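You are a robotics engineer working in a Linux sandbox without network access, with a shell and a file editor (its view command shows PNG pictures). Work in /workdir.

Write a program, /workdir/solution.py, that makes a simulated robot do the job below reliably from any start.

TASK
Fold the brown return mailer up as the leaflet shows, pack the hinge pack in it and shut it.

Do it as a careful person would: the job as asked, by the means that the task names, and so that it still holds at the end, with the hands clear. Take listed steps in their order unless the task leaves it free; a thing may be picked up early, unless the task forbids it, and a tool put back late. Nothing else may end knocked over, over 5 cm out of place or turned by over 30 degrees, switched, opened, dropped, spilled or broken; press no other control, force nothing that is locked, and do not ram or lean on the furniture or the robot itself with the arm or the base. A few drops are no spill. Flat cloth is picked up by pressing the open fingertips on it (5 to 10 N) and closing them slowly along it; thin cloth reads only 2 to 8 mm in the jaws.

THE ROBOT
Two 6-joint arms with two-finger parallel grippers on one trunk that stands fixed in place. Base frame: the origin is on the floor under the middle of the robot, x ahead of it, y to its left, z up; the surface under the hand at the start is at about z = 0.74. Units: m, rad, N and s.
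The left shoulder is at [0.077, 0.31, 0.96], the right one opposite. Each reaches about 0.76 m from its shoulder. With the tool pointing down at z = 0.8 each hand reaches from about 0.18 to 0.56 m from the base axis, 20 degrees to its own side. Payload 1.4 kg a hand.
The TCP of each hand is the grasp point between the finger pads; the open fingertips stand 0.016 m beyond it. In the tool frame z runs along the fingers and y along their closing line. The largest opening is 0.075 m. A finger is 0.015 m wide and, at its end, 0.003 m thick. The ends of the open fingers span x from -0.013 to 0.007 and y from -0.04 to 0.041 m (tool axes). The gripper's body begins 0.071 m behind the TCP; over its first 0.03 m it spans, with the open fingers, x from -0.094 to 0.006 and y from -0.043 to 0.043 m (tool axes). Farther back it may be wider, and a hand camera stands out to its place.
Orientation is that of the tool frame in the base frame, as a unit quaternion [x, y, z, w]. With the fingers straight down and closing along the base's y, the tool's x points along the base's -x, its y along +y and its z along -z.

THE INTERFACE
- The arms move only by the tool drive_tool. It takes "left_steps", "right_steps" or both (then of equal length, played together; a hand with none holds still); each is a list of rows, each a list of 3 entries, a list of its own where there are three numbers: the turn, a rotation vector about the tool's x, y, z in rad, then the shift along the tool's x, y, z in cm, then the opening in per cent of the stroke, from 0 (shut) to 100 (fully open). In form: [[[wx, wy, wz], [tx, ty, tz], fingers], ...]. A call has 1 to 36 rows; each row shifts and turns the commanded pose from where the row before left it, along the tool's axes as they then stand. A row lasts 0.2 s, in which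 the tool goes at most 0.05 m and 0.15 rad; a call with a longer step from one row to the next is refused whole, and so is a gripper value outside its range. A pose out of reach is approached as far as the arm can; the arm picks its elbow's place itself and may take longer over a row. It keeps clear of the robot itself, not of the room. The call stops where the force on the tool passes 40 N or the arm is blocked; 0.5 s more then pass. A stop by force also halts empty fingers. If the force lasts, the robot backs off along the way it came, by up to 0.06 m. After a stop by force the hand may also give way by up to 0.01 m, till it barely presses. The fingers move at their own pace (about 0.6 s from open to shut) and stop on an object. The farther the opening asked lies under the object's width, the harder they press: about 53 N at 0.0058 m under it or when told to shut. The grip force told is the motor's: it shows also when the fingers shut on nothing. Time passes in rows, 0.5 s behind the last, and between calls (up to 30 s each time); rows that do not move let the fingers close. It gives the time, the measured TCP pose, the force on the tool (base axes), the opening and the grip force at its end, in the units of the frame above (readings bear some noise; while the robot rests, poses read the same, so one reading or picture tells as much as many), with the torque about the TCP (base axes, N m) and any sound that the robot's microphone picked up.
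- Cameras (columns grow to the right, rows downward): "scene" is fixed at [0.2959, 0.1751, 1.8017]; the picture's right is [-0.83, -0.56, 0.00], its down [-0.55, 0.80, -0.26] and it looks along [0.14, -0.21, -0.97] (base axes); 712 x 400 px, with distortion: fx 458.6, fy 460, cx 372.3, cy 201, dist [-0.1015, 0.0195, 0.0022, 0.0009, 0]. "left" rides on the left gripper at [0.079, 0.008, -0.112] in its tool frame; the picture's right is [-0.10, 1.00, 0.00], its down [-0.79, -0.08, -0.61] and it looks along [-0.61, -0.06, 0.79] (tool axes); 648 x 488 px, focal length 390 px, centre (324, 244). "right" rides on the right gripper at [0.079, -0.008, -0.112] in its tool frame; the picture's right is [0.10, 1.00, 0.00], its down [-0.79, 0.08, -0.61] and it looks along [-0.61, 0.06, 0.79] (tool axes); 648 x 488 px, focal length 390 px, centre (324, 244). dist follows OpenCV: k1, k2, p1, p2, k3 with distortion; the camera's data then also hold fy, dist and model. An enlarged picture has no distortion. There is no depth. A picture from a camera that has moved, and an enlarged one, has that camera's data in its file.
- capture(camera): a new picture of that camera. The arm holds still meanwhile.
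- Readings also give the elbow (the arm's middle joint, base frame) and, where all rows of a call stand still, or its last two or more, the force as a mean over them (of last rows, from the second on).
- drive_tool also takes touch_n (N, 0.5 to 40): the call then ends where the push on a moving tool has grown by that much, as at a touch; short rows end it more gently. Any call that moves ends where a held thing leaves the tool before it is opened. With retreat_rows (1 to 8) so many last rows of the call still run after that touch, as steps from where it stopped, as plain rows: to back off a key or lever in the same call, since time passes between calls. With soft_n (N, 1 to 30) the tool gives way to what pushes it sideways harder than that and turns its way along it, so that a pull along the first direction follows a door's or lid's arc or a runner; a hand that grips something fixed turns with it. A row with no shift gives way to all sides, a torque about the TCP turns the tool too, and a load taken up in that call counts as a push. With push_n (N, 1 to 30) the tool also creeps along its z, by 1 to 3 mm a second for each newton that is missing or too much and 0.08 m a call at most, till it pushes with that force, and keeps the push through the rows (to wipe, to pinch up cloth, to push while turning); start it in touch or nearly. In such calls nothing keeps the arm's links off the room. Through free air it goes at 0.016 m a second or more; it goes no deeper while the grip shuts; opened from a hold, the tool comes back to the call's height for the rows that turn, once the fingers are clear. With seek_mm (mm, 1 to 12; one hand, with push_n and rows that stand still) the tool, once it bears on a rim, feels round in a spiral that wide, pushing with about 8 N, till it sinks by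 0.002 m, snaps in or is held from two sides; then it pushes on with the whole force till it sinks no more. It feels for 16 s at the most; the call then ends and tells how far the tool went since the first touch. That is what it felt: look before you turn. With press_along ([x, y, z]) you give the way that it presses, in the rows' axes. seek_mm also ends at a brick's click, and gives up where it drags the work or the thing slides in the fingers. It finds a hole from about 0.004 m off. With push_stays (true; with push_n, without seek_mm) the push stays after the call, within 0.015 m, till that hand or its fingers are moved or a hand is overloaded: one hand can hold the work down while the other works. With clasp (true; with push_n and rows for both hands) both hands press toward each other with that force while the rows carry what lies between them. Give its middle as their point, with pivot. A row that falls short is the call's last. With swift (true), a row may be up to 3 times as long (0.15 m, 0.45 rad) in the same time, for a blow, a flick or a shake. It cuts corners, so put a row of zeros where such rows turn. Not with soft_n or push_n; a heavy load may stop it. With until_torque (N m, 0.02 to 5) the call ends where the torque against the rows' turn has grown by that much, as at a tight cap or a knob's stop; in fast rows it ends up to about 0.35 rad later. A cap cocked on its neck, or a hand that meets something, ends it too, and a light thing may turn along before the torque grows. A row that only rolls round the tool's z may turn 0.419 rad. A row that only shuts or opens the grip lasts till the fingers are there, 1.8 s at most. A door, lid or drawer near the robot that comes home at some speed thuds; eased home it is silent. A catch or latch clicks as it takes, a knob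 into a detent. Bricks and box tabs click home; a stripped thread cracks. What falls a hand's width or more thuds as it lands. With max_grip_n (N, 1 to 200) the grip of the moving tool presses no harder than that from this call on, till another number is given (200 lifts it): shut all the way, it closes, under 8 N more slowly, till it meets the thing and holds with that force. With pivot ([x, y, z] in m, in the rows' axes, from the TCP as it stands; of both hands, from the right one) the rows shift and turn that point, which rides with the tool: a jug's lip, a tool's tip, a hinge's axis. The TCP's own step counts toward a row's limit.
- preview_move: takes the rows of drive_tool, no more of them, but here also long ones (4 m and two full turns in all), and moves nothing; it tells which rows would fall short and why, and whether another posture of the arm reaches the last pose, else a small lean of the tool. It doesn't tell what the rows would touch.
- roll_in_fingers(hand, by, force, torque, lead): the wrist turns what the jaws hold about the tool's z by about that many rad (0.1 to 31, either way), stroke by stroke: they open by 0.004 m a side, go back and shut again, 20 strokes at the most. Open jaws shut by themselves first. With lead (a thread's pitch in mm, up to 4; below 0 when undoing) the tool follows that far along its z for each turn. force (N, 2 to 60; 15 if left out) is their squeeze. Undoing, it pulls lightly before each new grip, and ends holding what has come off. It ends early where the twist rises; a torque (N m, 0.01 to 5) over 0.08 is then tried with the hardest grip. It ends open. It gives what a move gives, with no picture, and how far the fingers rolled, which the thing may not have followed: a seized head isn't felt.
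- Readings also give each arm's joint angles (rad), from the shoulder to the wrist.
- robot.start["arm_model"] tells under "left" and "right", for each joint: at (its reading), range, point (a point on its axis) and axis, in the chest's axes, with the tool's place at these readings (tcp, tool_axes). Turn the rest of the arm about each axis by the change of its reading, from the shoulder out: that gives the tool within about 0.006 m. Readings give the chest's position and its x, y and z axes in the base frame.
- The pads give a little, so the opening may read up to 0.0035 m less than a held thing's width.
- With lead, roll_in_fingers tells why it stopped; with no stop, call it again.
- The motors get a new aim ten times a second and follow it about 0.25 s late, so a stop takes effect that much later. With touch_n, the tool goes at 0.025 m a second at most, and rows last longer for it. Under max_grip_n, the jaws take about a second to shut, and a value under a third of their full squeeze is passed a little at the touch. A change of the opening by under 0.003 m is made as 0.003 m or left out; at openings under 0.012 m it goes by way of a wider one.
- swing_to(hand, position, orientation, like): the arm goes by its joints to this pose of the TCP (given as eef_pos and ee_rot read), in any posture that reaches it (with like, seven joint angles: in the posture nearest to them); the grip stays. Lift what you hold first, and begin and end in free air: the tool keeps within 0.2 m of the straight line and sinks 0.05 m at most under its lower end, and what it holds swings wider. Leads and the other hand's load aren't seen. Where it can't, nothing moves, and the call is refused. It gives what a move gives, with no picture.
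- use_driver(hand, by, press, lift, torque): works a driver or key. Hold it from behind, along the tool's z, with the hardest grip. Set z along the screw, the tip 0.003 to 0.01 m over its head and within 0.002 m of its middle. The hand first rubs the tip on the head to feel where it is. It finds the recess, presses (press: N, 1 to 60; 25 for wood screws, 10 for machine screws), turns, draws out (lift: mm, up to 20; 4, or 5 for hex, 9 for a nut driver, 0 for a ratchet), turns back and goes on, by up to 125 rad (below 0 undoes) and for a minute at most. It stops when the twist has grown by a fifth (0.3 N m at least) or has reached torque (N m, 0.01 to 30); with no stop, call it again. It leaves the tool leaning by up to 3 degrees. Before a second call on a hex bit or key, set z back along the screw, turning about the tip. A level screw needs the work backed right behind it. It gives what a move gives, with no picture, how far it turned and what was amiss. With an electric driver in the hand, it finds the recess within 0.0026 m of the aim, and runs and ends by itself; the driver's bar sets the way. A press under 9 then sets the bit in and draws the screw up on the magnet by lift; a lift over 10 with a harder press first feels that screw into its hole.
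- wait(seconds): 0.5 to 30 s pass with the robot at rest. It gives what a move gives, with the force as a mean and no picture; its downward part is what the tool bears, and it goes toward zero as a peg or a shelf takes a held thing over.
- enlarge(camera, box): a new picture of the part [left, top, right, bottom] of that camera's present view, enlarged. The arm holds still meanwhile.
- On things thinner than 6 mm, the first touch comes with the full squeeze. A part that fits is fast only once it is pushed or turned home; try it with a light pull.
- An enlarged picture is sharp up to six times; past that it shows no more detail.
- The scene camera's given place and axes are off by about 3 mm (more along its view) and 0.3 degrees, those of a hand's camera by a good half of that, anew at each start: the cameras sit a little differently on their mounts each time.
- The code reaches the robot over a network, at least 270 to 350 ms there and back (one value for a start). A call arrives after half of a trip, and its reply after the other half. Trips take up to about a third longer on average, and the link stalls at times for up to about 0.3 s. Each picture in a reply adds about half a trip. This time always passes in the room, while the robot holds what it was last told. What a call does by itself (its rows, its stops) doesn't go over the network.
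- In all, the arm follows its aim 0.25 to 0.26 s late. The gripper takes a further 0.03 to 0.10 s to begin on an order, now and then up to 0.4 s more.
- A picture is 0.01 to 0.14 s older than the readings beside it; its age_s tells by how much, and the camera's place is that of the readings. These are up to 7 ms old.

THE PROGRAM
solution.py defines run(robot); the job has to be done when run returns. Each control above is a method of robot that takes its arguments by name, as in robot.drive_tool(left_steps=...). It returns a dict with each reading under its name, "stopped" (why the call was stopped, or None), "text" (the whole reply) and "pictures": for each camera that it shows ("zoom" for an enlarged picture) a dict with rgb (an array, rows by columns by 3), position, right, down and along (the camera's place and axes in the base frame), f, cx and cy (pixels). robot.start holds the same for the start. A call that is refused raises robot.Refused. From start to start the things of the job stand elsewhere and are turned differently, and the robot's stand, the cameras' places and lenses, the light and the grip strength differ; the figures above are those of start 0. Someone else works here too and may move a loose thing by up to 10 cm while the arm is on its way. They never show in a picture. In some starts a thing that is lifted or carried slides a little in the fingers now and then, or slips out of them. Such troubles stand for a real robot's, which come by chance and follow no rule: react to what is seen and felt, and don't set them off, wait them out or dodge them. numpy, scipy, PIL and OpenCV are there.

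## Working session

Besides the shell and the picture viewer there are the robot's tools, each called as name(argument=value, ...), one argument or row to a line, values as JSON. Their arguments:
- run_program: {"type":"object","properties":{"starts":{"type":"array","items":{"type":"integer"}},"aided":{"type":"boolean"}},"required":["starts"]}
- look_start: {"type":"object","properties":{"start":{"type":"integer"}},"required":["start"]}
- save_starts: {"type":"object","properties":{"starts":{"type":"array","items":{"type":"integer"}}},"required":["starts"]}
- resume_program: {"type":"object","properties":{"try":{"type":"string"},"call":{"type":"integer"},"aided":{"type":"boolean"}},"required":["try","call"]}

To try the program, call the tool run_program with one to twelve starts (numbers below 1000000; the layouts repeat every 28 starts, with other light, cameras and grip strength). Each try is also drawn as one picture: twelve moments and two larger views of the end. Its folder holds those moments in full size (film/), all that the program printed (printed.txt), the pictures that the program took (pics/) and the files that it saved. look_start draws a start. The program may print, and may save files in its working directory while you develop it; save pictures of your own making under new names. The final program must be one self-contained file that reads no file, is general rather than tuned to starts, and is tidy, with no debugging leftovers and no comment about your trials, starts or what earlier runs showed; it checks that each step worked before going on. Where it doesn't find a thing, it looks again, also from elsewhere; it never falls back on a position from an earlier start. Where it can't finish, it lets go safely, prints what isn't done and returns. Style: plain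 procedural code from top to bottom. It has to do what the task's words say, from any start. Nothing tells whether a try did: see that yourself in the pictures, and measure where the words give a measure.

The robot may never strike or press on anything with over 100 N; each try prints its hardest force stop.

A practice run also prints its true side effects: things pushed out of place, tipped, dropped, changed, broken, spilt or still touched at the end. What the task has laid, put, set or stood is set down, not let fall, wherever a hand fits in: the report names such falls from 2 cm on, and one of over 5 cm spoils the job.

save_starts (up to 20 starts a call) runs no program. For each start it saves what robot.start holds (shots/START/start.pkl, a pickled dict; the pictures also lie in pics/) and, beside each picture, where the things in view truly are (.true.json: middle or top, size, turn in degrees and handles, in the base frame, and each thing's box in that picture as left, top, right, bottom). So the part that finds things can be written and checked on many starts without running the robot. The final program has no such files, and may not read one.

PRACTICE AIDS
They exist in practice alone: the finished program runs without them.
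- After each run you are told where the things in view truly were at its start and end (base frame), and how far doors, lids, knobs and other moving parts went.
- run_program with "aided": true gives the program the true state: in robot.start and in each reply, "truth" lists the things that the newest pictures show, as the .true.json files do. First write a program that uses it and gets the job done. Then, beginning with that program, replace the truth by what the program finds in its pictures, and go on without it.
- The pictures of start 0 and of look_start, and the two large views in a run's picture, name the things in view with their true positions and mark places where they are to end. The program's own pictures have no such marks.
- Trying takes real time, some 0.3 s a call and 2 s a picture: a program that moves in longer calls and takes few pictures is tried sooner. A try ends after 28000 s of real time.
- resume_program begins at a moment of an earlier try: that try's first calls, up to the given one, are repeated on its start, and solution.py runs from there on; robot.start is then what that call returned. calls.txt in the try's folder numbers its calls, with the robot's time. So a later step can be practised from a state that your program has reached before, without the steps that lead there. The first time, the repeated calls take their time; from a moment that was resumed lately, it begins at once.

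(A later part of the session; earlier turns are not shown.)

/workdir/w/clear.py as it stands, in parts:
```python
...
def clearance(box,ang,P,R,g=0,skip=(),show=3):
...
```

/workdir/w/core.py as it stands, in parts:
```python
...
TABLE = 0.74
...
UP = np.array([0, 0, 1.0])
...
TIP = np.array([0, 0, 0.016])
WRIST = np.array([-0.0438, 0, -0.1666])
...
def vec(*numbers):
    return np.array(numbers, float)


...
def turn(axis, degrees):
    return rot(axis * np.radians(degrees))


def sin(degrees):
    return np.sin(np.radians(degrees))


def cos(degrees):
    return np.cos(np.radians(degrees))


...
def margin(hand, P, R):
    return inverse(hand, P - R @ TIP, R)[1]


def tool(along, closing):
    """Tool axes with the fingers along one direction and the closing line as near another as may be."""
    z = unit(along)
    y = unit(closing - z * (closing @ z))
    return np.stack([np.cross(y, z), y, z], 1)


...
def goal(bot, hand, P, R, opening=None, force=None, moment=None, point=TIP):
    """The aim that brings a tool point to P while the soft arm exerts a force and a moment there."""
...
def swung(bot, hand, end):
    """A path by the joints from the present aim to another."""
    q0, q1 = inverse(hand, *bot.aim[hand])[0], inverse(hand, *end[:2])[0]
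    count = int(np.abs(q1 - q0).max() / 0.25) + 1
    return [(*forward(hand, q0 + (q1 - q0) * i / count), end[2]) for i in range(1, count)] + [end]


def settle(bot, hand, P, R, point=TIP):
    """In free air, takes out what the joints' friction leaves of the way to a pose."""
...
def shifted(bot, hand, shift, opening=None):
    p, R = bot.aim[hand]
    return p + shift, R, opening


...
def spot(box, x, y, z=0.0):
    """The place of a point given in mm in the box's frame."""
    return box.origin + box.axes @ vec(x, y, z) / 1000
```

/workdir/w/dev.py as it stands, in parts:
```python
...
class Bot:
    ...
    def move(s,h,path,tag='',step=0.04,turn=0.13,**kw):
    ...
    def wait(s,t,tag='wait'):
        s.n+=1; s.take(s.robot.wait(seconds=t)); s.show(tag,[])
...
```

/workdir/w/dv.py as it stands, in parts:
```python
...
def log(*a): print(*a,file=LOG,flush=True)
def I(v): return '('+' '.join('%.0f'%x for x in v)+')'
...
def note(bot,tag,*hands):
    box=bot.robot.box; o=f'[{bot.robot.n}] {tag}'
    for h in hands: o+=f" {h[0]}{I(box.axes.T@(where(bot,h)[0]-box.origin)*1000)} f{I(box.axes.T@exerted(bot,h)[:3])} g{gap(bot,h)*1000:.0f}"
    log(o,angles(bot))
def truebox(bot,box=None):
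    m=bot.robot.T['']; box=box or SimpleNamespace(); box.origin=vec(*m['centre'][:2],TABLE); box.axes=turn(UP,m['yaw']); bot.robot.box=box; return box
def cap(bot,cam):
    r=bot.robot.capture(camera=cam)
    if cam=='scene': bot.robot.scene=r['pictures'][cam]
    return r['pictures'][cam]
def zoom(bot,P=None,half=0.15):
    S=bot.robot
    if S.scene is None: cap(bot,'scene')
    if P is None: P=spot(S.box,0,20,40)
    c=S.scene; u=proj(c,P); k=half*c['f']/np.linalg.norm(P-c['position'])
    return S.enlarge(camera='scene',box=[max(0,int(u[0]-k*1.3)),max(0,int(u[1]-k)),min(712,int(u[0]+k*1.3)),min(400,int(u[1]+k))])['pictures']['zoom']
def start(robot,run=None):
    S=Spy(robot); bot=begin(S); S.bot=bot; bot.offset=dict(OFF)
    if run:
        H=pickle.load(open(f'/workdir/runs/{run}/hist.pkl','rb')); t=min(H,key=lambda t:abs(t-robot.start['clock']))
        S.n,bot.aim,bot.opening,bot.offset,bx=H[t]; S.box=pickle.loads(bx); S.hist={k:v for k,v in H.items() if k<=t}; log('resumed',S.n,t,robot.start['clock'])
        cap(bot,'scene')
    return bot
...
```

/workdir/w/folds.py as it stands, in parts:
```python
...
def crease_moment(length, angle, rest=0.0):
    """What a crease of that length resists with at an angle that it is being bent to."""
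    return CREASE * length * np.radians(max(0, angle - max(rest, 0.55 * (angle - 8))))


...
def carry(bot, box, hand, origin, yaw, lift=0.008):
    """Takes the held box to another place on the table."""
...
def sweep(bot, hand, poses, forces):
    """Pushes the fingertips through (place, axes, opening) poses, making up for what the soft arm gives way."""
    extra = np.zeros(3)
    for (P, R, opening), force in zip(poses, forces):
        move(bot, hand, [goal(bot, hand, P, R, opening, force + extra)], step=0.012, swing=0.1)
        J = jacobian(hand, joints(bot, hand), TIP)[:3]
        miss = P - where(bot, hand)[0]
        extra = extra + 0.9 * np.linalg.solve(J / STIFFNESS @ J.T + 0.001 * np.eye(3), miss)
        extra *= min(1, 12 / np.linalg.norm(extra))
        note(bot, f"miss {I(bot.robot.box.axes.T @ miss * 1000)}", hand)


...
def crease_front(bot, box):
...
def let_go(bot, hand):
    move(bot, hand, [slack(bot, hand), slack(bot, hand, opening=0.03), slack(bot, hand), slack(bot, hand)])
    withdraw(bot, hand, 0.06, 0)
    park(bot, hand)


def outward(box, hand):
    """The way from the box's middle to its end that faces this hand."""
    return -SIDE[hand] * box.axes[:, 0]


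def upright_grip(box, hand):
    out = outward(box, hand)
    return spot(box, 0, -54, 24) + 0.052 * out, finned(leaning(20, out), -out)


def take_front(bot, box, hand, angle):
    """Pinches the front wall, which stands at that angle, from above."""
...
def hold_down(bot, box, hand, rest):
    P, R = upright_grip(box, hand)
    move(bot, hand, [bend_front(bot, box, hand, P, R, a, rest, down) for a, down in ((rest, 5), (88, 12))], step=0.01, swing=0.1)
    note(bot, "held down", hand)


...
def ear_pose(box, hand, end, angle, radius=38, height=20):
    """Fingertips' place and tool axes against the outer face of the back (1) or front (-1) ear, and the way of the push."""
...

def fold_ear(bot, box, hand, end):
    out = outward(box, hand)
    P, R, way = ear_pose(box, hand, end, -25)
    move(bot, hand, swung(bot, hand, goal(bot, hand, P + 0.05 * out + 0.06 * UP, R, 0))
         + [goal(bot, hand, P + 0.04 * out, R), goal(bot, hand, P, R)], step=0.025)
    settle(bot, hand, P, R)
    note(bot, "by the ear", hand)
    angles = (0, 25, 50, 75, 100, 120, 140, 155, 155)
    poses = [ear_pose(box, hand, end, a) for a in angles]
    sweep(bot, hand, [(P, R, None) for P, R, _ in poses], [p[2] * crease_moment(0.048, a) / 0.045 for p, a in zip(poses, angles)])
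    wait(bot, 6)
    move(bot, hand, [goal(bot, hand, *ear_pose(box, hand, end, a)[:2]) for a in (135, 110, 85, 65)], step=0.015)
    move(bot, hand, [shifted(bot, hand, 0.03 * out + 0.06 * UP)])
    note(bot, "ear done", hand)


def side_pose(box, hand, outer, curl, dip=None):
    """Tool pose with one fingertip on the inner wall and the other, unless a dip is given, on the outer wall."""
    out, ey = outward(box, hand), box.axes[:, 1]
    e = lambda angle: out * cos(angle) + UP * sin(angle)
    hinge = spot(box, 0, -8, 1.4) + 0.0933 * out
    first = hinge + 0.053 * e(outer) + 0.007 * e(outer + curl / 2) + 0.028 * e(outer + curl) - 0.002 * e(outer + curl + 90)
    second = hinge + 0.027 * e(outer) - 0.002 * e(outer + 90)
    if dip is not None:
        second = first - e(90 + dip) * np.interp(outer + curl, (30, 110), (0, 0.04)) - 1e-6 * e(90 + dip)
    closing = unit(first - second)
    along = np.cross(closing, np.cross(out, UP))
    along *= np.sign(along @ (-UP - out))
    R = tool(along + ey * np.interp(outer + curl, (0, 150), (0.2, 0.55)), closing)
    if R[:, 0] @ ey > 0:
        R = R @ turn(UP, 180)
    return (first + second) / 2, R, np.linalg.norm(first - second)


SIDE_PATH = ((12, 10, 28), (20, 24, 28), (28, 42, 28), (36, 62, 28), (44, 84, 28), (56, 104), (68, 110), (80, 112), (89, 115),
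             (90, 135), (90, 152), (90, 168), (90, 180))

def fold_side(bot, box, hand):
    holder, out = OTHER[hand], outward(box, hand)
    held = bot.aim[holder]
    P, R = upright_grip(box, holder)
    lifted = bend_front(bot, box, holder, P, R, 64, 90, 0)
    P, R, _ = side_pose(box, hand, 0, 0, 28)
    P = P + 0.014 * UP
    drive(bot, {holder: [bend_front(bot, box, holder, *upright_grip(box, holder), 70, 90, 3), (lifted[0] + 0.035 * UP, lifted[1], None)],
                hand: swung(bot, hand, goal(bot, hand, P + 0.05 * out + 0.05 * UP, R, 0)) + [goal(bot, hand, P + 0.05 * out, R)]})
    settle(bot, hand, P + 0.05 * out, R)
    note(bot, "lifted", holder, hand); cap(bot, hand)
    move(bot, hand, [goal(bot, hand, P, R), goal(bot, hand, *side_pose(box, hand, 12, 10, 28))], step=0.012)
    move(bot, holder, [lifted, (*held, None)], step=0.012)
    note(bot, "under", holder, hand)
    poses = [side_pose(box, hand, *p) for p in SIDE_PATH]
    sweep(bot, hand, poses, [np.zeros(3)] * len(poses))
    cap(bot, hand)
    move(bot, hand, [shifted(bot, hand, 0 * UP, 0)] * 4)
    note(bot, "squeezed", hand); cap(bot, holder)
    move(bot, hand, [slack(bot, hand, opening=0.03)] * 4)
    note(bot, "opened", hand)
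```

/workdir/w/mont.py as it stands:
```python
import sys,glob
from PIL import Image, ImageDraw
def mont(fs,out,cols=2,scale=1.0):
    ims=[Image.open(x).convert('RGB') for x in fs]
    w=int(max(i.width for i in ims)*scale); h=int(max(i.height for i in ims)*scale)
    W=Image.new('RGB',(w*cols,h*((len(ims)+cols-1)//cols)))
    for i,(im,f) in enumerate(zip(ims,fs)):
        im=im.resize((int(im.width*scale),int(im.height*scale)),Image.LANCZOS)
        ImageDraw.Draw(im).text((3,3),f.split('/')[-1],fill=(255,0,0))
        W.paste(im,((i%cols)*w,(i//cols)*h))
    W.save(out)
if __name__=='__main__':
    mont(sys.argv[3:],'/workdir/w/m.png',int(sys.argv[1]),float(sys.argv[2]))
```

View /workdir/runs/044_start24/pics/088_zoom.png

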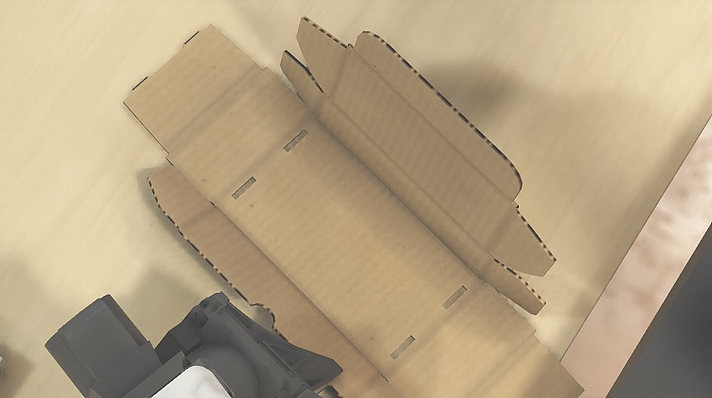

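```bash
cd /workdir; cat > solution.py <<'E'
import sys; sys.path.insert(0,'/workdir/w')
from folds import *; import dv
def run(robot):
  bot=dv.start(robot,'044_start24')
  try:
    box=truebox(bot); crease_front(bot,box)
    carry(bot,box,'left',vec(0.41,0.0,TABLE),-115); note(bot,'carried','left')
    let_go(bot,'left'); cap(bot,'scene'); truebox(bot,box); note(bot,'free')
    take_front(bot,box,'right',bot.robot.T['front wall']['now'])
    carry(bot,box,'right',vec(0.41,0.0,TABLE),-90); note(bot,'carried','right'); cap(bot,'scene'); truebox(bot,box)
    hold_down(bot,box,'right',64); zoom(bot)
    fold_ear(bot,box,'left',1); zoom(bot)
    fold_ear(bot,box,'left',-1); zoom(bot)
  except Trouble as e: log('TROUBLE',e); note(bot,'end','left','right'); zoom(bot)
E
```

```text
(no output)
```

resume_program(
  try="044_start24",
  call=62,
  aided=true,
)

```text
start 24: the program ran to its end; ended at 258 s after 47 calls; force stops 0; side effects: mailer front is still touched; picture: runs/045_start24/film.png
truly, at the start (base frame, m): brown return mailer middle [0.449, -0.07, 0.741], turned 175.0 degrees; hinge pack middle [0.574, 0.25, 0.753], turned -89.0 degrees; brown return mailer inside top [0.448, -0.074, 0.743], turned 175.0 degrees; brown return mailer right back ear middle [0.328, -0.138, 0.741], turned to 0.0 degrees (shut 90.0, open 0.0); brown return mailer right lid wing middle [0.333, -0.221, 0.741], turned to 0.0 degrees (shut 90.0, open 0.0); brown return mailer right wall top middle [0.3, -0.056, 0.741], turned to 0.0 degrees (shut 90.0, open 0.0); brown return mailer right outer wall middle [0.329, -0.059, 0.741], turned to -0.0 degrees (shut 90.0, open 0.0); brown return mailer right inner wall middle [0.27, -0.053, 0.741],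 turned to 0.0 degrees (shut 90.0, open 0.0); brown return mailer back wall middle [0.441, -0.151, 0.741], turned to -0.0 degrees (shut 90.0, open 0.0); brown return mailer lid middle [0.434, -0.229, 0.741], turned to -0.0 degrees (shut 90.0, open 0.0); brown return mailer right front ear middle [0.343, 0.019, 0.741], turned to -0.0 degrees (shut 90.0, open 0.0); brown return mailer tuck flap middle [0.427, -0.304, 0.741], turned to -0.0 degrees (shut 90.0, open 0.0); brown return mailer front wall middle [0.456, 0.01, 0.741], turned to 0.0 degrees (shut 90.0, open 0.0); brown return mailer left lid wing middle [0.534, -0.24, 0.741], turned to 0.0 degrees (shut 90.0, open 0.0); brown return mailer left back ear middle [0.554, -0.16, 0.741], turned to 0.0 degrees (shut 90.0, open 0.0); brown return mailer left outer wall middle [0.568, -0.082, 0.741], turned to -0.0 degrees (shut 90.0, open 0.0)
truly, at the end (base frame, m): brown return mailer middle [0.408, -0.001, 0.741], turned -92.0 degrees; hinge pack middle [0.574, 0.25, 0.753], turned -89.0 degrees; brown return mailer inside top [0.412, -0.001, 0.743], turned -92.0 degrees; brown return mailer right front ear middle [0.349, -0.112, 0.767], turned to 0.0 degrees (shut 90.0, open 0.0); brown return mailer front wall middle [0.353, 0.002, 0.768], turned to 87.9 degrees (shut 90.0, open 0.0); brown return mailer left front ear middle [0.381, 0.09, 0.767], turned to 91.2 degrees (shut 90.0, open 0.0); brown return mailer right outer wall middle [0.403, -0.121, 0.742], turned to 0.3 degrees (shut 90.0, open 0.0); brown return mailer left wall top middle [0.414, 0.149, 0.742], turned to 0.1 degrees (shut 90.0, open 0.0); brown return mailer left outer wall middle [0.413, 0.119, 0.742], turned to 0.9 degrees (shut 90.0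, open 0.0); brown return mailer left inner wall middle [0.416, 0.178, 0.743], turned to 0.0 degrees (shut 90.0, open 0.0); brown return mailer left back ear middle [0.453, 0.089, 0.773], turned to 86.8 degrees (shut 90.0, open 0.0); brown return mailer right wall top middle [0.402, -0.15, 0.742], turned to 0.1 degrees (shut 90.0, open 0.0); brown return mailer left lid wing middle [0.504, 0.097, 0.841], turned to 0.3 degrees (shut 90.0, open 0.0); brown return mailer back wall middle [0.472, -0.003, 0.766], turned to 69.3 degrees (shut 90.0, open 0.0); brown return mailer right back ear middle [0.47, -0.116, 0.764], turned to -10.0 degrees (shut 90.0, open 0.0); brown return mailer right inner wall middle [0.401, -0.18, 0.742], turned to 0.0 degrees (shut 90.0, open 0.0)
truly, parts that move: brown return mailer right back ear turns from 90 (shut) to 0 (open) degrees: 0 at the start, -23.5 to 1.4 on the way, -10 at the end; brown return mailer right lid wing turns from 90 (shut) to 0 (open) degrees: 0 at the start, 0 to 1.3 on the way, 1.2 at the end; brown return mailer right wall top turns from 90 (shut) to 0 (open) degrees: 0 at the start, 0 to 0.1 on the way, 0.1 at the end; brown return mailer right outer wall turns from 90 (shut) to 0 (open) degrees: -0 at the start, -0 to 1 on the way, 0.3 at the end; brown return mailer right inner wall turns from 90 (shut) to 0 (open) degrees: 0 at the start, 0 to 0 on the way, 0 at the end; brown return mailer back wall turns from 90 (shut) to 0 (open) degrees: -0 at the start, -0 to 146.2 on the way, 69.3 at the end; brown return mailer lid turns from 90 (shut) to 0 (open) degrees: -0 at the start, -0.3 to 0.5 on the way, -0.2 at the end; brown return mailer right front ear turns from 90 (shut) to 0 (open) degrees: -0 at the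 start, -0 to -0 on the way, 0 at the end
```

```bash
cd /workdir; w/L
```

```text
resumed 62 159.4 159.4
[64] front l(67 -41 32) f(-19 19 -8) g2 B=72 F=113 LBE=-10 RBE=-10 |383 -25 742 y168 t1
[66] eased l(71 -68 29) f(0 -0 -0) g2 B=73 F=63 LBE=-10 RBE=-10 |379 -27 742 y166 t1
[67] carried l(66 -73 35) f(4 5 -3) g2 B=73 F=62 LBE=-10 RBE=-10 |408 -6 745 y-116 t2
[71] free F=62 RBE=-10 |407 -6 741 y-116 t0
[75] taken r(52 -62 21) f(0 1 -0) g2 B=74 F=61 LBE=-10 RBE=-10 |407 -6 741 y-116 t0
[76] carried r(51 -64 24) f(3 1 -3) g2 B=74 F=61 LBE=-10 RBE=-10 |411 1 744 y-91 t1
[78] held down r(54 -59 22) f(-2 4 -11) g2 B=74 F=88 LBE=-10 RBE=-10 |409 0 741 y-92 t0
[82] by the ear l(-128 84 19) f(6 5 -3) g0 B=74 F=88 LBE=-22 RBE=-10 |408 0 741 y-92 t0
[83] miss (6 -2 6) l(-134 62 14) f(0 5 1) g0 B=75 F=88 LBE=7 RBE=-10 |408 -1 741 y-92 t0
[84] miss (-1 2 0) l(-126 41 20) f(1 -5 1) g0 B=79 F=88 LBE=30 RBE=-10 |408 -1 742 y-92 t0
[85] miss (-4 2 -1) l(-115 27 21) f(1 -2 2) g0 B=79 F=88 LBE=54 RBE=-10 |408 -1 741 y-92 t0
[86] miss (-5 -1 -3) l(-100 20 23) f(2 -3 2) g0 B=80 F=88 LBE=75 RBE=-10 |408 -1 741 y-92 t0
[87] miss (-5 -5 -4) l(-85 20 24) f(0 -5 2) g0 B=79 F=88 LBE=100 RBE=-10 |408 -1 741 y-92 t0
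[88] miss (-0 -8 -6) l(-76 26 26) f(3 -1 1) g0 B=77 F=88 LBE=115 RBE=-10 |408 -1 741 y-92 t0
[89] miss (1 -10 -10) l(-65 35 30) f(3 1 -3) g0 B=70 F=88 LBE=136 RBE=-10 |408 -1 741 y-92 t0
[90] miss (4 -3 -5) l(-62 36 25) f(4 6 -5) g0 B=69 F=88 LBE=145 RBE=-10 |408 -1 741 y-92 t0
[91] miss (2 -1 -1) l(-60 34 21) f(4 5 -2) g0 B=69 F=88 LBE=146 RBE=-10 |408 -1 741 y-92 t0
[94] ear done l(-144 19 75) f(1 9 1) g0 B=69 F=88 LBE=87 RBE=-10 |408 -1 741 y-92 t0
[96] by the ear l(-121 -75 21) f(0 1 0) g0 B=69 F=88 LBE=87 RBE=-10 |408 -1 741 y-92 t0
[97] miss (0 2 -0) l(-128 -62 20) f(0 3 -3) g0 B=69 F=88 LBE=87 LFE=5 RBE=-10 |408 -1 741 y-92 t0
[98] miss (1 3 1) l(-128 -46 19) f(0 7 -1) g0 B=69 F=88 LBE=87 LFE=26 RBE=-10 |408 -1 741 y-92 t0
[99] miss (-2 -6 -5) l(-117 -23 25) f(0 6 -2) g0 B=69 F=88 LBE=87 LFE=57 RBE=-10 |408 -1 741 y-92 t0
[100] miss (-2 -3 -4) l(-104 -16 24) f(3 8 -3) g0 B=69 F=88 LBE=87 LFE=73 RBE=-10 |408 -1 741 y-92 t0
[101] miss (-2 2 -1) l(-88 -17 21) f(4 9 -3) g0 B=69 F=88 LBE=87 LFE=96 RBE=-10 |408 -1 741 y-92 t0
[102] miss (-2 4 2) l(-74 -23 18) f(3 3 -1) g0 B=69 F=88 LBE=87 LFE=119 RBE=-10 |408 -1 741 y-92 t0
[103] miss (1 7 2) l(-65 -32 18) f(3 9 -2) g0 B=69 F=88 LBE=87 LFE=141 RBE=-10 |408 -1 741 y-92 t0
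[104] miss (1 8 4) l(-59 -41 16) f(2 8 -2) g0 B=69 F=88 LBE=87 LFE=159 RBE=-10 |408 -1 741 y-92 t0
[105] miss (-0 5 2) l(-58 -37 18) f(1 5 -1) g0 B=69 F=88 LBE=87 LFE=156 RBE=-10 |408 -1 741 y-92 t0
[108] ear done l(-140 -24 75) f(-1 3 3) g0 B=69 F=88 LBE=87 LFE=91 RBE=-10 |408 -1 741 y-92 t0
```

```bash
cd /workdir; ls runs/045_start24/pics; python3 w/mont.py 2 1 runs/045_start24/pics/*zoom.png runs/045_start24/film/11*
```

```text
090_scene.json
090_scene.png
100_scene.json
100_scene.png
107_scene.json
107_scene.png
109_zoom.json
109_zoom.png
127_zoom.json
127_zoom.png
143_zoom.json
143_zoom.png
```

View /workdir/w/m.png

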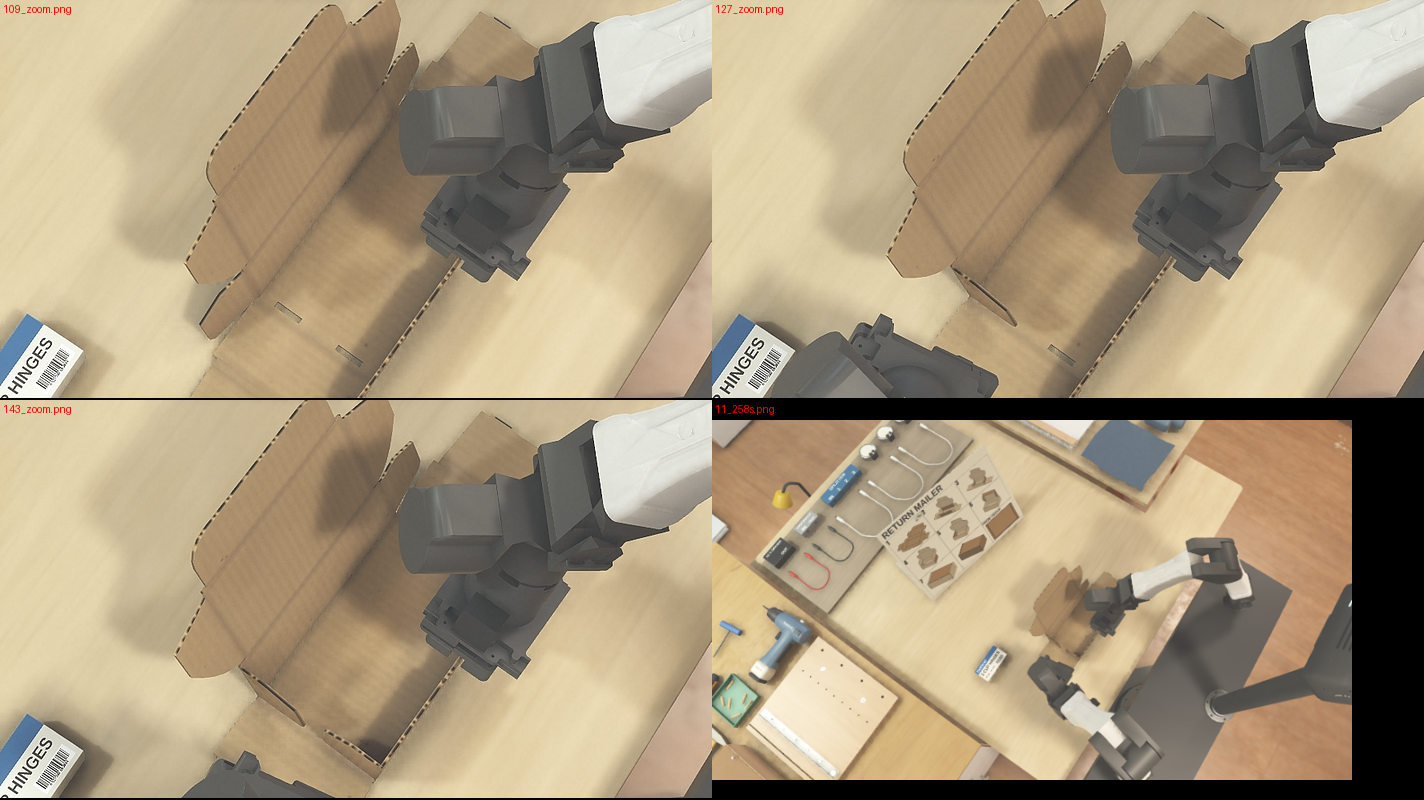

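```bash
cd /workdir/w; cat > t.py <<'E'
from folds import *; from clear import *
box=SimpleNamespace(origin=vec(0.408,0,TABLE),axes=turn(UP,-90)); h='left'
Ph,Rh=upright_grip(box,'right'); Wh=Ph-Rh@TIP+Rh@WRIST; print('holder',round(margin('right',Ph,Rh),2),I(Wh*1000))
def rep(tag,ang,P,R,g,skip): print(tag,'m%.2f w%.0f g%.0f dip%.0f'%(margin(h,P,R),1000*np.linalg.norm(P-R@TIP+R@WRIST-Wh),g*1000,np.degrees(np.arcsin(-R[2,2]))),I((P-R@TIP+R@WRIST)*1000),clearance(box,ang,P,R,g,skip))
for p in SIDE_PATH:
    P,R,g=side_pose(box,h,*p); rep(str(p),{'front':88,'back':72,'bearL':88,'fearL':88,'outerL':p[0],'topL':p[1]/2,'innerL':p[1]/2},P,R,g,('innerL','outerL'))
E
python3 t.py
```

```text
holder 1.11 (354 -73 951)
(12, 10, 28) m0.46 w432 g0 dip27 (398 344 851) f+-innerL:0 f--innerL:0 f+-table:20
(20, 24, 28) m0.48 w421 g7 dip27 (389 338 866) f--innerL:0 f+-innerL:10 f+-topL:26
(28, 42, 28) m0.51 w407 g20 dip26 (379 326 876) f--innerL:2 f+-topL:20 f+-innerL:22
(36, 62, 28) m0.57 w389 g34 dip26 (368 308 879) f--innerL:7 f+-topL:11 f+-innerL:21
(44, 84, 28) m0.57 w368 g40 dip25 (358 287 877) f+-topL:5 f--innerL:9 f+-outerL:10
(56, 104) m0.25 w362 g43 dip18 (350 273 845) f+-outerL:5 f--innerL:6 f+-fearL:15
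(68, 110) m0.56 w321 g41 dip30 (350 241 887) f+-outerL:5 f--innerL:6 f+-fearL:10
(80, 112) m0.61 w281 g41 dip41 (350 205 916) f+-outerL:5 f--innerL:5 f+-fearL:5
(89, 115) m0.69 w246 g39 dip49 (350 172 934) f+-fearL:2 f+-outerL:5 f--innerL:5
(90, 135) m0.79 w213 g31 dip56 (350 140 945) f+-fearL:2 f+-outerL:3 f--innerL:4
(90, 152) m0.89 w186 g24 dip60 (350 113 949) f+-outerL:2 f+-fearL:2 f--innerL:3
(90, 168) m1.00 w158 g17 dip61 (350 84 949) f+-outerL:0 f+-topL:1 f+-fearL:2
(90, 180) m1.09 w131 g11 dip60 (350 57 946) f+-fearL:0 f+-outerL:0 f+-topL:0
```

```bash
cd /workdir; sed -i 's/return spot(box, 0, -54, 24) + 0.052 \* out, finned(leaning(20, out), -out)/return spot(box, 0, -54, 24) + 0.052 * out, finned(leaning(32, out), -out)/' w/folds.py
cat > solution.py <<'E'
import sys; sys.path.insert(0,'/workdir/w')
from folds import *; import dv
def run(robot):
  bot=dv.start(robot,'045_start24')
  try:
    box=truebox(bot)
    take_front(bot,box,'right',bot.robot.T['front wall']['now'])
    carry(bot,box,'right',vec(0.41,0.0,TABLE),-90); note(bot,'carried','right'); cap(bot,'scene'); truebox(bot,box)
    hold_down(bot,box,'right',64)
    fold_ear(bot,box,'left',1)
    fold_ear(bot,box,'left',-1); zoom(bot); truebox(bot,box)
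    fold_side(bot,box,'left'); zoom(bot)
  except Trouble as e: log('TROUBLE',e); note(bot,'end','left','right'); zoom(bot)
E
```

```text
(no output)
```

resume_program(
  try="045_start24",
  call=71,
  aided=true,
)

```text
start 24: the program ran to its end; ended at 291 s after 61 calls; force stops 0; side effects: mailer front is still touched; picture: runs/046_start24/film.png
truly, at the start (base frame, m): brown return mailer middle [0.449, -0.07, 0.741], turned 175.0 degrees; hinge pack middle [0.574, 0.25, 0.753], turned -89.0 degrees; brown return mailer inside top [0.448, -0.074, 0.743], turned 175.0 degrees; brown return mailer right back ear middle [0.328, -0.138, 0.741], turned to 0.0 degrees (shut 90.0, open 0.0); brown return mailer right lid wing middle [0.333, -0.221, 0.741], turned to 0.0 degrees (shut 90.0, open 0.0); brown return mailer right wall top middle [0.3, -0.056, 0.741], turned to 0.0 degrees (shut 90.0, open 0.0); brown return mailer right outer wall middle [0.329, -0.059, 0.741], turned to -0.0 degrees (shut 90.0, open 0.0); brown return mailer right inner wall middle [0.27, -0.053, 0.741], turned to 0.0 degrees (shut 90.0, open 0.0); brown return mailer back wall middle [0.441, -0.151, 0.741], turned to -0.0 degrees (shut 90.0, open 0.0); brown return mailer lid middle [0.434, -0.229, 0.741], turned to -0.0 degrees (shut 90.0, open 0.0); brown return mailer right front ear middle [0.343, 0.019, 0.741], turned to -0.0 degrees (shut 90.0, open 0.0); brown return mailer tuck flap middle [0.427, -0.304, 0.741], turned to -0.0 degrees (shut 90.0, open 0.0); brown return mailer front wall middle [0.456, 0.01, 0.741], turned to 0.0 degrees (shut 90.0, open 0.0); brown return mailer left lid wing middle [0.534, -0.24, 0.741], turned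 to 0.0 degrees (shut 90.0, open 0.0); brown return mailer left back ear middle [0.554, -0.16, 0.741], turned to 0.0 degrees (shut 90.0, open 0.0); brown return mailer left outer wall middle [0.568, -0.082, 0.741], turned to -0.0 degrees (shut 90.0, open 0.0)
truly, at the end (base frame, m): brown return mailer middle [0.412, -0.014, 0.741], turned -95.0 degrees; hinge pack middle [0.574, 0.25, 0.753], turned -89.0 degrees; brown return mailer inside top [0.416, -0.014, 0.743], turned -95.0 degrees; brown return mailer left front ear middle [0.389, 0.08, 0.767], turned to 86.6 degrees (shut 90.0, open 0.0); brown return mailer left outer wall middle [0.422, 0.106, 0.742], turned to 1.1 degrees (shut 90.0, open 0.0); brown return mailer right front ear middle [0.348, -0.123, 0.767], turned to 0.0 degrees (shut 90.0, open 0.0); brown return mailer left inner wall middle [0.424, 0.134, 0.775], turned to 1.5 degrees (shut 90.0, open 0.0); brown return mailer front wall middle [0.358, -0.01, 0.768], turned to 88.7 degrees (shut 90.0, open 0.0); brown return mailer left wall top middle [0.424, 0.132, 0.746], turned to 84.6 degrees (shut 90.0, open 0.0); brown return mailer left back ear middle [0.479, 0.094, 0.766], turned to -0.3 degrees (shut 90.0, open 0.0); brown return mailer right outer wall middle [0.402, -0.134, 0.742], turned to 0.2 degrees (shut 90.0, open 0.0); brown return mailer left lid wing middle [0.488, 0.081, 0.847], turned to 0.3 degrees (shut 90.0, open 0.0); brown return mailer back wall middle [0.469, -0.019, 0.768], turned to 82.5 degrees (shut 90.0, open 0.0); brown return mailer right back ear middle [0.464, -0.132, 0.766], turned to -10.0 degrees (shut 90.0, open 0.0); brown return mailer lid middle [0.48, -0.02, 0.846], turned to -0.2 degrees (shut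 90.0, open 0.0); brown return mailer right inner wall middle [0.397, -0.193, 0.742], turned to 0.0 degrees (shut 90.0, open 0.0)
truly, parts that move: brown return mailer right back ear turns from 90 (shut) to 0 (open) degrees: 0 at the start, -10.1 to 0 on the way, -10 at the end; brown return mailer right lid wing turns from 90 (shut) to 0 (open) degrees: 0 at the start, 0 to 1.3 on the way, 1.2 at the end; brown return mailer right wall top turns from 90 (shut) to 0 (open) degrees: 0 at the start, 0 to 0.1 on the way, 0.1 at the end; brown return mailer right outer wall turns from 90 (shut) to 0 (open) degrees: -0 at the start, -0 to 0.8 on the way, 0.2 at the end; brown return mailer right inner wall turns from 90 (shut) to 0 (open) degrees: 0 at the start, 0 to 0 on the way, 0 at the end; brown return mailer back wall turns from 90 (shut) to 0 (open) degrees: -0 at the start, -0 to 99.3 on the way, 82.5 at the end; brown return mailer lid turns from 90 (shut) to 0 (open) degrees: -0 at the start, -0.3 to 0.2 on the way, -0.2 at the end; brown return mailer right front ear turns from 90 (shut) to 0 (open) degrees: -0 at the start, -0 to -0 on the way, 0 at the end
```

```bash
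cd /workdir; w/L | grep -v "^\[\(8[3-9]\|9[0178]\|99\|10[0-4]\)\]"
```

```text
resumed 70 189.7 190.0
[75] taken r(51 -63 22) f(1 1 0) g2 B=74 F=61 LBE=-10 RBE=-10 |407 -6 741 y-116 t0
[76] carried r(51 -64 24) f(1 2 -5) g2 B=74 F=61 LBE=-10 RBE=-10 |412 0 744 y-91 t1
[78] held down r(52 -57 22) f(1 4 -11) g2 B=74 F=87 LBE=-10 RBE=-10 |412 1 742 y-92 t0
[81] by the ear l(-128 83 25) f(9 9 -7) g0 B=73 F=87 LBE=-20 RBE=-10 |413 -2 741 y-93 t0
[82] miss (4 -15 -7) l(-132 75 27) f(1 -4 -2) g0 B=70 F=87 LBE=-9 RBE=-10 |413 -2 741 y-93 t0
[93] ear done l(-144 19 75) f(2 12 2) g0 B=86 F=89 RBE=-10 |412 -12 741 y-95 t0
[94] by the ear l(-122 -76 21) f(2 1 -1) g0 B=86 F=89 RBE=-10 |412 -12 741 y-95 t0
[95] miss (1 -1 -2) l(-129 -59 22) f(2 1 -4) g0 B=86 F=89 RBE=-10 |412 -12 741 y-95 t0
[96] miss (-0 2 -1) l(-127 -45 21) f(1 6 -5) g0 B=86 F=89 LFE=12 RBE=-10 |412 -12 741 y-95 t0
[106] ear done l(-141 -23 74) f(-1 2 3) g0 B=86 F=89 LFE=95 RBE=-10 |412 -12 741 y-95 t0
[110] lifted r(52 -66 53) f(1 1 1) g2 l(-231 -8 12) f(-3 4 -2) g0 B=83 F=50 LFE=95 RBE=-10 |408 -14 760 y-95 t15
[113] under r(54 -56 23) f(-5 5 -14) g2 l(-186 -5 19) f(1 3 1) g0 B=82 F=89 LFE=95 LIW=13 LWT=14 RBE=-10 |414 -15 741 y-96 t0
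[114] miss (7 -3 5) l(-186 -5 19) f(1 3 1) g0 B=82 F=89 LFE=95 LIW=13 LWT=14 RBE=-10 |414 -15 741 y-96 t0
[115] miss (2 2 4) l(-174 -10 34) f(3 0 1) g6 B=82 F=89 LFE=95 LIW=14 LWT=39 RBE=-10 |412 -14 742 y-95 t0
[116] miss (-1 0 -2) l(-160 -8 50) f(1 1 0) g20 B=82 F=89 LFE=95 LIW=9 LWT=53 RBE=-10 |412 -14 742 y-95 t0
[117] miss (2 -1 -2) l(-147 -7 54) f(5 -2 1) g34 B=82 F=89 LFE=95 LIW=11 LWT=62 RBE=-10 |412 -14 741 y-95 t0
[118] miss (0 -2 -4) l(-126 -6 55) f(3 1 -1) g40 B=82 F=89 LFE=95 LIW=11 LWT=93 RBE=-10 |412 -14 741 y-95 t0
[119] miss (-1 -2 -6) l(-102 -6 49) f(2 4 -5) g43 B=82 F=89 LFE=95 LIW=10 LWT=137 RBE=-10 |412 -14 741 y-95 t0
[120] miss (-3 3 1) l(-90 -11 42) f(1 2 2) g40 B=82 F=89 LFE=95 LIW=9 LWT=145 RBE=-10 |412 -14 741 y-95 t0
[121] miss (-1 3 2) l(-83 -11 39) f(1 3 1) g40 B=82 F=89 LFE=95 LIW=8 LWT=147 RBE=-10 |412 -14 741 y-95 t0
[122] miss (-2 1 1) l(-77 -9 38) f(2 1 1) g40 B=82 F=89 LFE=95 LIW=7 LWT=147 RBE=-10 |412 -14 741 y-95 t0
[123] miss (-4 -0 -1) l(-77 -8 35) f(1 1 0) g31 B=82 F=89 LFE=95 LIW=7 LWT=146 RBE=-10 |412 -14 741 y-95 t0
[124] miss (-0 -2 -3) l(-83 -6 33) f(3 4 -1) g24 B=82 F=89 LFE=95 LWT=85 RBE=-10 |412 -14 741 y-95 t0
[125] miss (-3 1 1) l(-84 -9 27) f(3 5 0) g17 B=82 F=89 LFE=95 LWT=85 RBE=-10 |412 -14 741 y-95 t0
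[126] miss (-1 -1 -0) l(-89 -7 28) f(3 3 -1) g11 B=82 F=89 LFE=94 LWT=85 RBE=-10 |412 -14 741 y-95 t0
[128] squeezed l(-92 -7 28) f(4 4 -1) g4 B=82 F=89 LFE=87 LWT=85 RBE=-10 |412 -14 742 y-95 t0
[130] opened l(-92 -7 28) f(-1 -1 -0) g30 B=82 F=89 LFE=87 LWT=85 RBE=-10 |412 -14 741 y-95 t0
```

```bash
cd /workdir/w; python3 - <<'E'
s=open('folds.py').read()
a=s.index("def fold_ear"); b=s.index("def fold_side")
s=s[:a]+'''def fold_ear(bot, box, hand, end):
    out = outward(box, hand)
    P, R, way = ear_pose(box, hand, end, 0)
    P = P - way * (0.036 if end > 0 else 0.014)
    move(bot, hand, swung(bot, hand, goal(bot, hand, P + 0.05 * out + 0.06 * UP, R, 0))
         + [goal(bot, hand, P + 0.04 * out, R), goal(bot, hand, P, R)], step=0.025)
    settle(bot, hand, P, R)
    note(bot, "by the ear", hand)
    angles = (0, 25, 50, 75, 100, 120, 140, 155, 155)
    poses = [ear_pose(box, hand, end, a) for a in angles]
    sweep(bot, hand, [(P, R, None) for P, R, _ in poses], [p[2] * crease_moment(0.048, a) / 0.045 for p, a in zip(poses, angles)])
    wait(bot, 6)
    move(bot, hand, [goal(bot, hand, *ear_pose(box, hand, end, a)[:2]) for a in (135, 110, 85, 65)], step=0.015)
    move(bot, hand, [shifted(bot, hand, 0.03 * out + 0.06 * UP)])
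    note(bot, "ear done", hand)


def side_pose(box, hand, outer, curl, dip, opening):
    """Tool pose with the upper fingertip on the inner wall, which is curled that far over from the outer wall."""
    out, ey = outward(box, hand), box.axes[:, 1]
    e = lambda angle: out * cos(angle) + UP * sin(angle)
    tip = (spot(box, 0, -8, 1.4) + 0.0933 * out + 0.053 * e(outer) + 0.007 * e(outer + min(curl, 90))
           + 0.03 * e(outer + curl) - 0.002 * e(outer + curl + 90))
    closing = e(90 + dip)
    R = tool(-e(dip) + ey * np.interp(outer + curl, (0, 150), (0.2, 0.5)), closing)
    if R[:, 0] @ ey > 0:
        R = R @ turn(UP, 180)
    return tip - closing * opening / 2000, R, opening / 1000


SIDE_PATH = ((12, 0, 28, 0), (30, 0, 28, 0), (50, 0, 28, 0), (70, 0, 28, 15), (90, 0, 30, 40), (90, 25, 36, 48), (90, 50, 44, 50), (90, 75, 52, 48),
             (90, 100, 62, 44), (90, 125, 72, 36), (90, 145, 80, 28), (90, 162, 86, 21), (90, 180, 90, 11))


'''+s[b:]
s=s.replace("side_pose(box, hand, 0, 0, 28)","side_pose(box, hand, 0, 0, 28, 0)").replace("side_pose(box, hand, 12, 10, 28)","side_pose(box, hand, *SIDE_PATH[0])")
s=s.replace("""        note(bot, f"miss {I(bot.robot.box.axes.T @ miss * 1000)}", hand)""","""        if bot.robot.verbose: note(bot, f"miss {I(bot.robot.box.axes.T @ miss * 1000)}", hand)""")
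open('folds.py','w').write(s)
E
cat > t.py <<'E'
from folds import *; from clear import *
box=SimpleNamespace(origin=vec(0.408,0,TABLE),axes=turn(UP,-90)); h='left'
Ph,Rh=upright_grip(box,'right'); Wh=Ph-Rh@TIP+Rh@WRIST; print('holder',round(margin('right',Ph,Rh),2),I(Wh*1000))
def rep(tag,ang,P,R,g,skip): print(tag,'m%.2f w%.0f g%.0f dip%.0f'%(margin(h,P,R),1000*np.linalg.norm(P-R@TIP+R@WRIST-Wh),g*1000,np.degrees(np.arcsin(-R[2,2]))),[I(box.axes.T@(P+s*R[:,1]*g/2-box.origin)*1000) for s in (1,-1)],clearance(box,ang,P,R,g,skip))
for p in SIDE_PATH:
    P,R,g=side_pose(box,h,*p); rep(str(p),{'front':88,'back':80,'bearL':88,'fearL':88,'outerL':p[0],'topL':min(p[1],90),'innerL':max(0,p[1]-90)},P,R,g,('innerL','outerL'))
E
python3 t.py
```

```text
holder 0.96 (354 -112 942)
(12, 0, 28, 0) m0.45 w472 g0 dip27 ['(-182 -8 18)', '(-182 -8 18)'] f+-innerL:0 f--innerL:0 f+-table:15
(30, 0, 28, 0) m0.47 w457 g0 dip27 ['(-172 -8 45)', '(-172 -8 45)'] f+-innerL:1 f--innerL:1 f+-topL:29
(50, 0, 28, 0) m0.50 w434 g0 dip27 ['(-153 -8 69)', '(-153 -8 69)'] f--innerL:0 f+-innerL:4 f+-topL:28
(70, 0, 28, 15) m0.56 w409 g15 dip26 ['(-133 -8 72)', '(-126 -8 85)'] f--innerL:2 f+-innerL:18 f+-topL:21
(90, 0, 30, 40) m0.66 w380 g40 dip28 ['(-115 -8 57)', '(-95 -8 91)'] f--innerL:5 f+-topL:19 f+-fearL:24
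(90, 25, 36, 48) m0.65 w356 g48 dip33 ['(-108 -8 50)', '(-79 -8 89)'] f--innerL:8 f+-topL:13 f+-fearL:15
(90, 50, 44, 50) m0.65 w328 g50 dip39 ['(-101 -8 44)', '(-66 -8 80)'] f+-fearL:7 f--innerL:9 f+-outerL:13
(90, 75, 52, 48) m0.69 w301 g48 dip45 ['(-96 -8 36)', '(-58 -8 66)'] f+-fearL:2 f+-outerL:6 f--innerL:8
(90, 100, 62, 44) m0.76 w273 g44 dip52 ['(-95 -8 31)', '(-56 -8 51)'] f+-fearL:1 f+-outerL:5 f--innerL:7
(90, 125, 72, 36) m0.85 w246 g36 dip58 ['(-95 -8 28)', '(-61 -8 39)'] f+-fearL:1 f+-outerL:3 f--innerL:6
(90, 145, 80, 28) m0.92 w225 g28 dip62 ['(-95 -8 26)', '(-67 -8 31)'] f+-fearL:2 f+-outerL:2 f--innerL:4
(90, 162, 86, 21) m0.98 w210 g21 dip63 ['(-96 -8 25)', '(-75 -8 26)'] f+-outerL:2 f--innerL:3 f+-fearL:3
(90, 180, 90, 11) m1.02 w202 g11 dip63 ['(-95 -8 24)', '(-84 -8 24)'] f+-outerL:1 f--innerL:1 f+-topL:2
```

```bash
cd /workdir; cat > solution.py <<'E'
import sys; sys.path.insert(0,'/workdir/w')
from folds import *; import dv
def run(robot):
  bot=dv.start(robot,'046_start24')
  try:
    box=truebox(bot)
    fold_ear(bot,box,'left',1)
    fold_ear(bot,box,'left',-1); zoom(bot); truebox(bot,box); bot.robot.verbose=True
    fold_side(bot,box,'left'); zoom(bot)
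  except Trouble as e: log('TROUBLE',e); note(bot,'end','left','right'); zoom(bot)
E
```

```text
(no output)
```

resume_program(
  try="046_start24",
  call=78,
  aided=true,
)

```text
start 24: the program ran to its end; ended at 284 s after 52 calls; force stops 1, the hardest at 40 N; side effects: mailer front is still touched; mailer left inner is still touched; picture: runs/047_start24/film.png
truly, at the start (base frame, m): brown return mailer middle [0.449, -0.07, 0.741], turned 175.0 degrees; hinge pack middle [0.574, 0.25, 0.753], turned -89.0 degrees; brown return mailer inside top [0.448, -0.074, 0.743], turned 175.0 degrees; brown return mailer right back ear middle [0.328, -0.138, 0.741], turned to 0.0 degrees (shut 90.0, open 0.0); brown return mailer right lid wing middle [0.333, -0.221, 0.741], turned to 0.0 degrees (shut 90.0, open 0.0); brown return mailer right wall top middle [0.3, -0.056, 0.741], turned to 0.0 degrees (shut 90.0, open 0.0); brown return mailer right outer wall middle [0.329, -0.059, 0.741], turned to -0.0 degrees (shut 90.0, open 0.0); brown return mailer right inner wall middle [0.27, -0.053, 0.741], turned to 0.0 degrees (shut 90.0, open 0.0); brown return mailer back wall middle [0.441, -0.151, 0.741], turned to -0.0 degrees (shut 90.0, open 0.0); brown return mailer lid middle [0.434, -0.229, 0.741], turned to -0.0 degrees (shut 90.0, open 0.0); brown return mailer right front ear middle [0.343, 0.019, 0.741], turned to -0.0 degrees (shut 90.0, open 0.0); brown return mailer tuck flap middle [0.427, -0.304, 0.741], turned to -0.0 degrees (shut 90.0, open 0.0); brown return mailer front wall middle [0.456, 0.01, 0.741], turned to 0.0 degrees (shut 90.0, open 0.0); brown return mailer left lid wing middle [0.534, -0.24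, 0.741], turned to 0.0 degrees (shut 90.0, open 0.0); brown return mailer left back ear middle [0.554, -0.16, 0.741], turned to 0.0 degrees (shut 90.0, open 0.0); brown return mailer left outer wall middle [0.568, -0.082, 0.741], turned to -0.0 degrees (shut 90.0, open 0.0)
truly, at the end (base frame, m): brown return mailer middle [0.421, -0.014, 0.743], turned -95.0 degrees; hinge pack middle [0.574, 0.25, 0.753], turned -89.0 degrees; brown return mailer inside top [0.425, -0.014, 0.744], turned -95.0 degrees; brown return mailer left wall top middle [0.428, 0.069, 0.796], turned to 38.6 degrees (shut 90.0, open 0.0); brown return mailer left inner wall middle [0.425, 0.041, 0.802], turned to 36.5 degrees (shut 90.0, open 0.0); brown return mailer left outer wall middle [0.428, 0.076, 0.768], turned to 98.6 degrees (shut 90.0, open 0.0); brown return mailer right front ear middle [0.346, -0.121, 0.766], turned to 0.0 degrees (shut 90.0, open 0.0); brown return mailer left front ear middle [0.381, 0.072, 0.774], turned to 110.1 degrees (shut 90.0, open 0.0); brown return mailer front wall middle [0.355, -0.008, 0.766], turned to 61.3 degrees (shut 90.0, open 0.0); brown return mailer left back ear middle [0.472, 0.063, 0.773], turned to 114.0 degrees (shut 90.0, open 0.0); brown return mailer right outer wall middle [0.411, -0.133, 0.744], turned to 0.2 degrees (shut 90.0, open 0.0); brown return mailer left lid wing middle [0.526, 0.08, 0.839], turned to 0.8 degrees (shut 90.0, open 0.0); brown return mailer back wall middle [0.485, -0.019, 0.767], turned to 66.4 degrees (shut 90.0, open 0.0); brown return mailer right wall top middle [0.409, -0.163, 0.745], turned to 0.1 degrees (shut 90.0, open 0.0); brown return mailer lid middle [0.517, -0.021, 0.839], turned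 to -0.3 degrees (shut 90.0, open 0.0); brown return mailer right inner wall middle [0.406, -0.192, 0.745], turned to 0.0 degrees (shut 90.0, open 0.0)
truly, parts that move: brown return mailer right back ear turns from 90 (shut) to 0 (open) degrees: 0 at the start, -10.1 to 0 on the way, -10 at the end; brown return mailer right lid wing turns from 90 (shut) to 0 (open) degrees: 0 at the start, 0 to 1.3 on the way, 1.2 at the end; brown return mailer right wall top turns from 90 (shut) to 0 (open) degrees: 0 at the start, 0 to 0.1 on the way, 0.1 at the end; brown return mailer right outer wall turns from 90 (shut) to 0 (open) degrees: -0 at the start, -0 to 0.3 on the way, 0.2 at the end; brown return mailer right inner wall turns from 90 (shut) to 0 (open) degrees: 0 at the start, 0 to 0 on the way, 0 at the end; brown return mailer back wall turns from 90 (shut) to 0 (open) degrees: -0 at the start, -0 to 86.6 on the way, 66.4 at the end; brown return mailer lid turns from 90 (shut) to 0 (open) degrees: -0 at the start, -0.3 to -0 on the way, -0.3 at the end; brown return mailer right front ear turns from 90 (shut) to 0 (open) degrees: -0 at the start, -0 to -0 on the way, 0 at the end
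```

```bash
cd /workdir; w/L
```

```text
resumed 76 202.2 202.6
[78] by the ear l(-129 96 20) f(1 20 0) g0 B=74 F=61 LBE=-10 RBE=-10 |412 0 743 y-91 t1
[90] ear done l(-142 20 75) f(0 7 2) g0 B=72 F=61 LBE=89 RBE=-10 |413 -2 743 y-91 t1
[93] by the ear l(-129 -75 19) f(3 5 -7) g0 B=72 F=61 LBE=89 LFE=8 RBE=-10 |414 -2 743 y-91 t1
[105] ear done l(-139 -25 75) f(-3 3 2) g0 B=72 F=61 LBE=89 LFE=89 RBE=-10 |417 -6 743 y-92 t1
[109] lifted r(51 -65 55) f(2 0 1) g2 l(-234 -7 12) f(2 -2 1) g0 B=72 F=48 LBE=89 LFE=89 RBE=-10 |414 -7 760 y-93 t16
[112] under r(52 -66 24) f(-2 1 -5) g2 l(-188 -7 13) f(0 4 1) g0 B=72 F=61 LBE=89 LFE=89 LIW=5 LOW=9 LWT=6 RBE=-10 |419 -10 743 y-93 t1
[113] miss (6 -1 5) l(-188 -7 13) f(-0 4 1) g0 B=72 F=61 LBE=89 LFE=89 LIW=5 LOW=9 LWT=6 RBE=-10 |419 -10 743 y-93 t1
[114] miss (0 -0 3) l(-173 -8 42) f(-1 2 3) g0 B=72 F=61 LBE=89 LFE=89 LIW=9 LOW=22 LWT=10 RBE=-10 |419 -10 743 y-93 t1
[115] miss (0 1 0) l(-153 -9 69) f(3 -2 3) g0 B=72 F=61 LBE=89 LFE=89 LIW=8 LOW=44 LWT=9 RBE=-10 |418 -10 743 y-93 t1
[116] miss (-0 0 -2) l(-129 -8 81) f(3 -2 2) g15 B=72 F=61 LBE=89 LFE=89 LIW=7 LOW=64 LWT=8 RBE=-10 |418 -9 743 y-93 t1
[117] miss (-0 -2 -3) l(-105 -6 77) f(3 -4 2) g40 B=72 F=61 LBE=89 LFE=89 LIW=7 LOW=83 LWT=8 RBE=-10 |418 -9 743 y-93 t1
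[118] miss (-0 -1 -3) l(-93 -7 72) f(2 2 1) g48 B=72 F=61 LBE=100 LFE=96 LIW=6 LOW=93 LWT=8 |418 -9 743 y-93 t1
[119] miss (-2 -1 -6) l(-82 -7 67) f(4 3 -1) g51 B=72 F=61 LBE=118 LFE=105 LIW=13 LOW=98 LWT=15 |418 -9 743 y-93 t1
[120] miss (-7 -1 -6) l(-70 -7 57) f(2 5 0) g48 B=71 F=61 LBE=126 LFE=111 LIW=13 LOW=99 LWT=39 |418 -9 743 y-93 t1
[121] miss (-8 -2 -8) l(-68 -6 49) f(3 3 -3) g44 B=70 F=61 LBE=130 LFE=117 LIW=14 LOW=100 LWT=57 |418 -9 743 y-93 t1
[122] miss (-7 -3 -13) l(-70 -5 46) f(5 8 -9) g36 B=69 F=61 LBE=131 LFE=118 LIW=37 LOW=101 LWT=51 |418 -10 743 y-93 t1
[123] miss (-12 -5 -20) l(-69 -3 48) f(4 7 -15) g29 B=68 F=62 LBE=135 LFE=119 LIW=43 LOW=102 LWT=47 |418 -11 743 y-94 t1
[124] miss (-15 -7 -24) l(-71 -1 49) f(7 12 -21) g24 B=67 F=62 LBE=135 LFE=118 LIW=54 LOW=102 LWT=39 |418 -11 743 y-94 t1
[125] miss (-18 -10 -27) l(-72 2 52) f(8 15 -22) g16 B=67 F=62 LBE=135 LFE=118 LIW=58 LOW=103 LWT=36 |419 -12 743 y-94 t1
  [127] !!  the force on the tool passed its limit at 40 N (the readings are from after the stop); the commanded pose is now the measured one
TROUBLE a move was cut short
[127] end l(-68 8 61) f(0 0 0) g11 r(55 -64 23) f(-1 3 -3) g2 B=66 F=61 LBE=115 LFE=110 LIW=36 LOW=99 LWT=39 |421 -14 743 y-95 t1
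```

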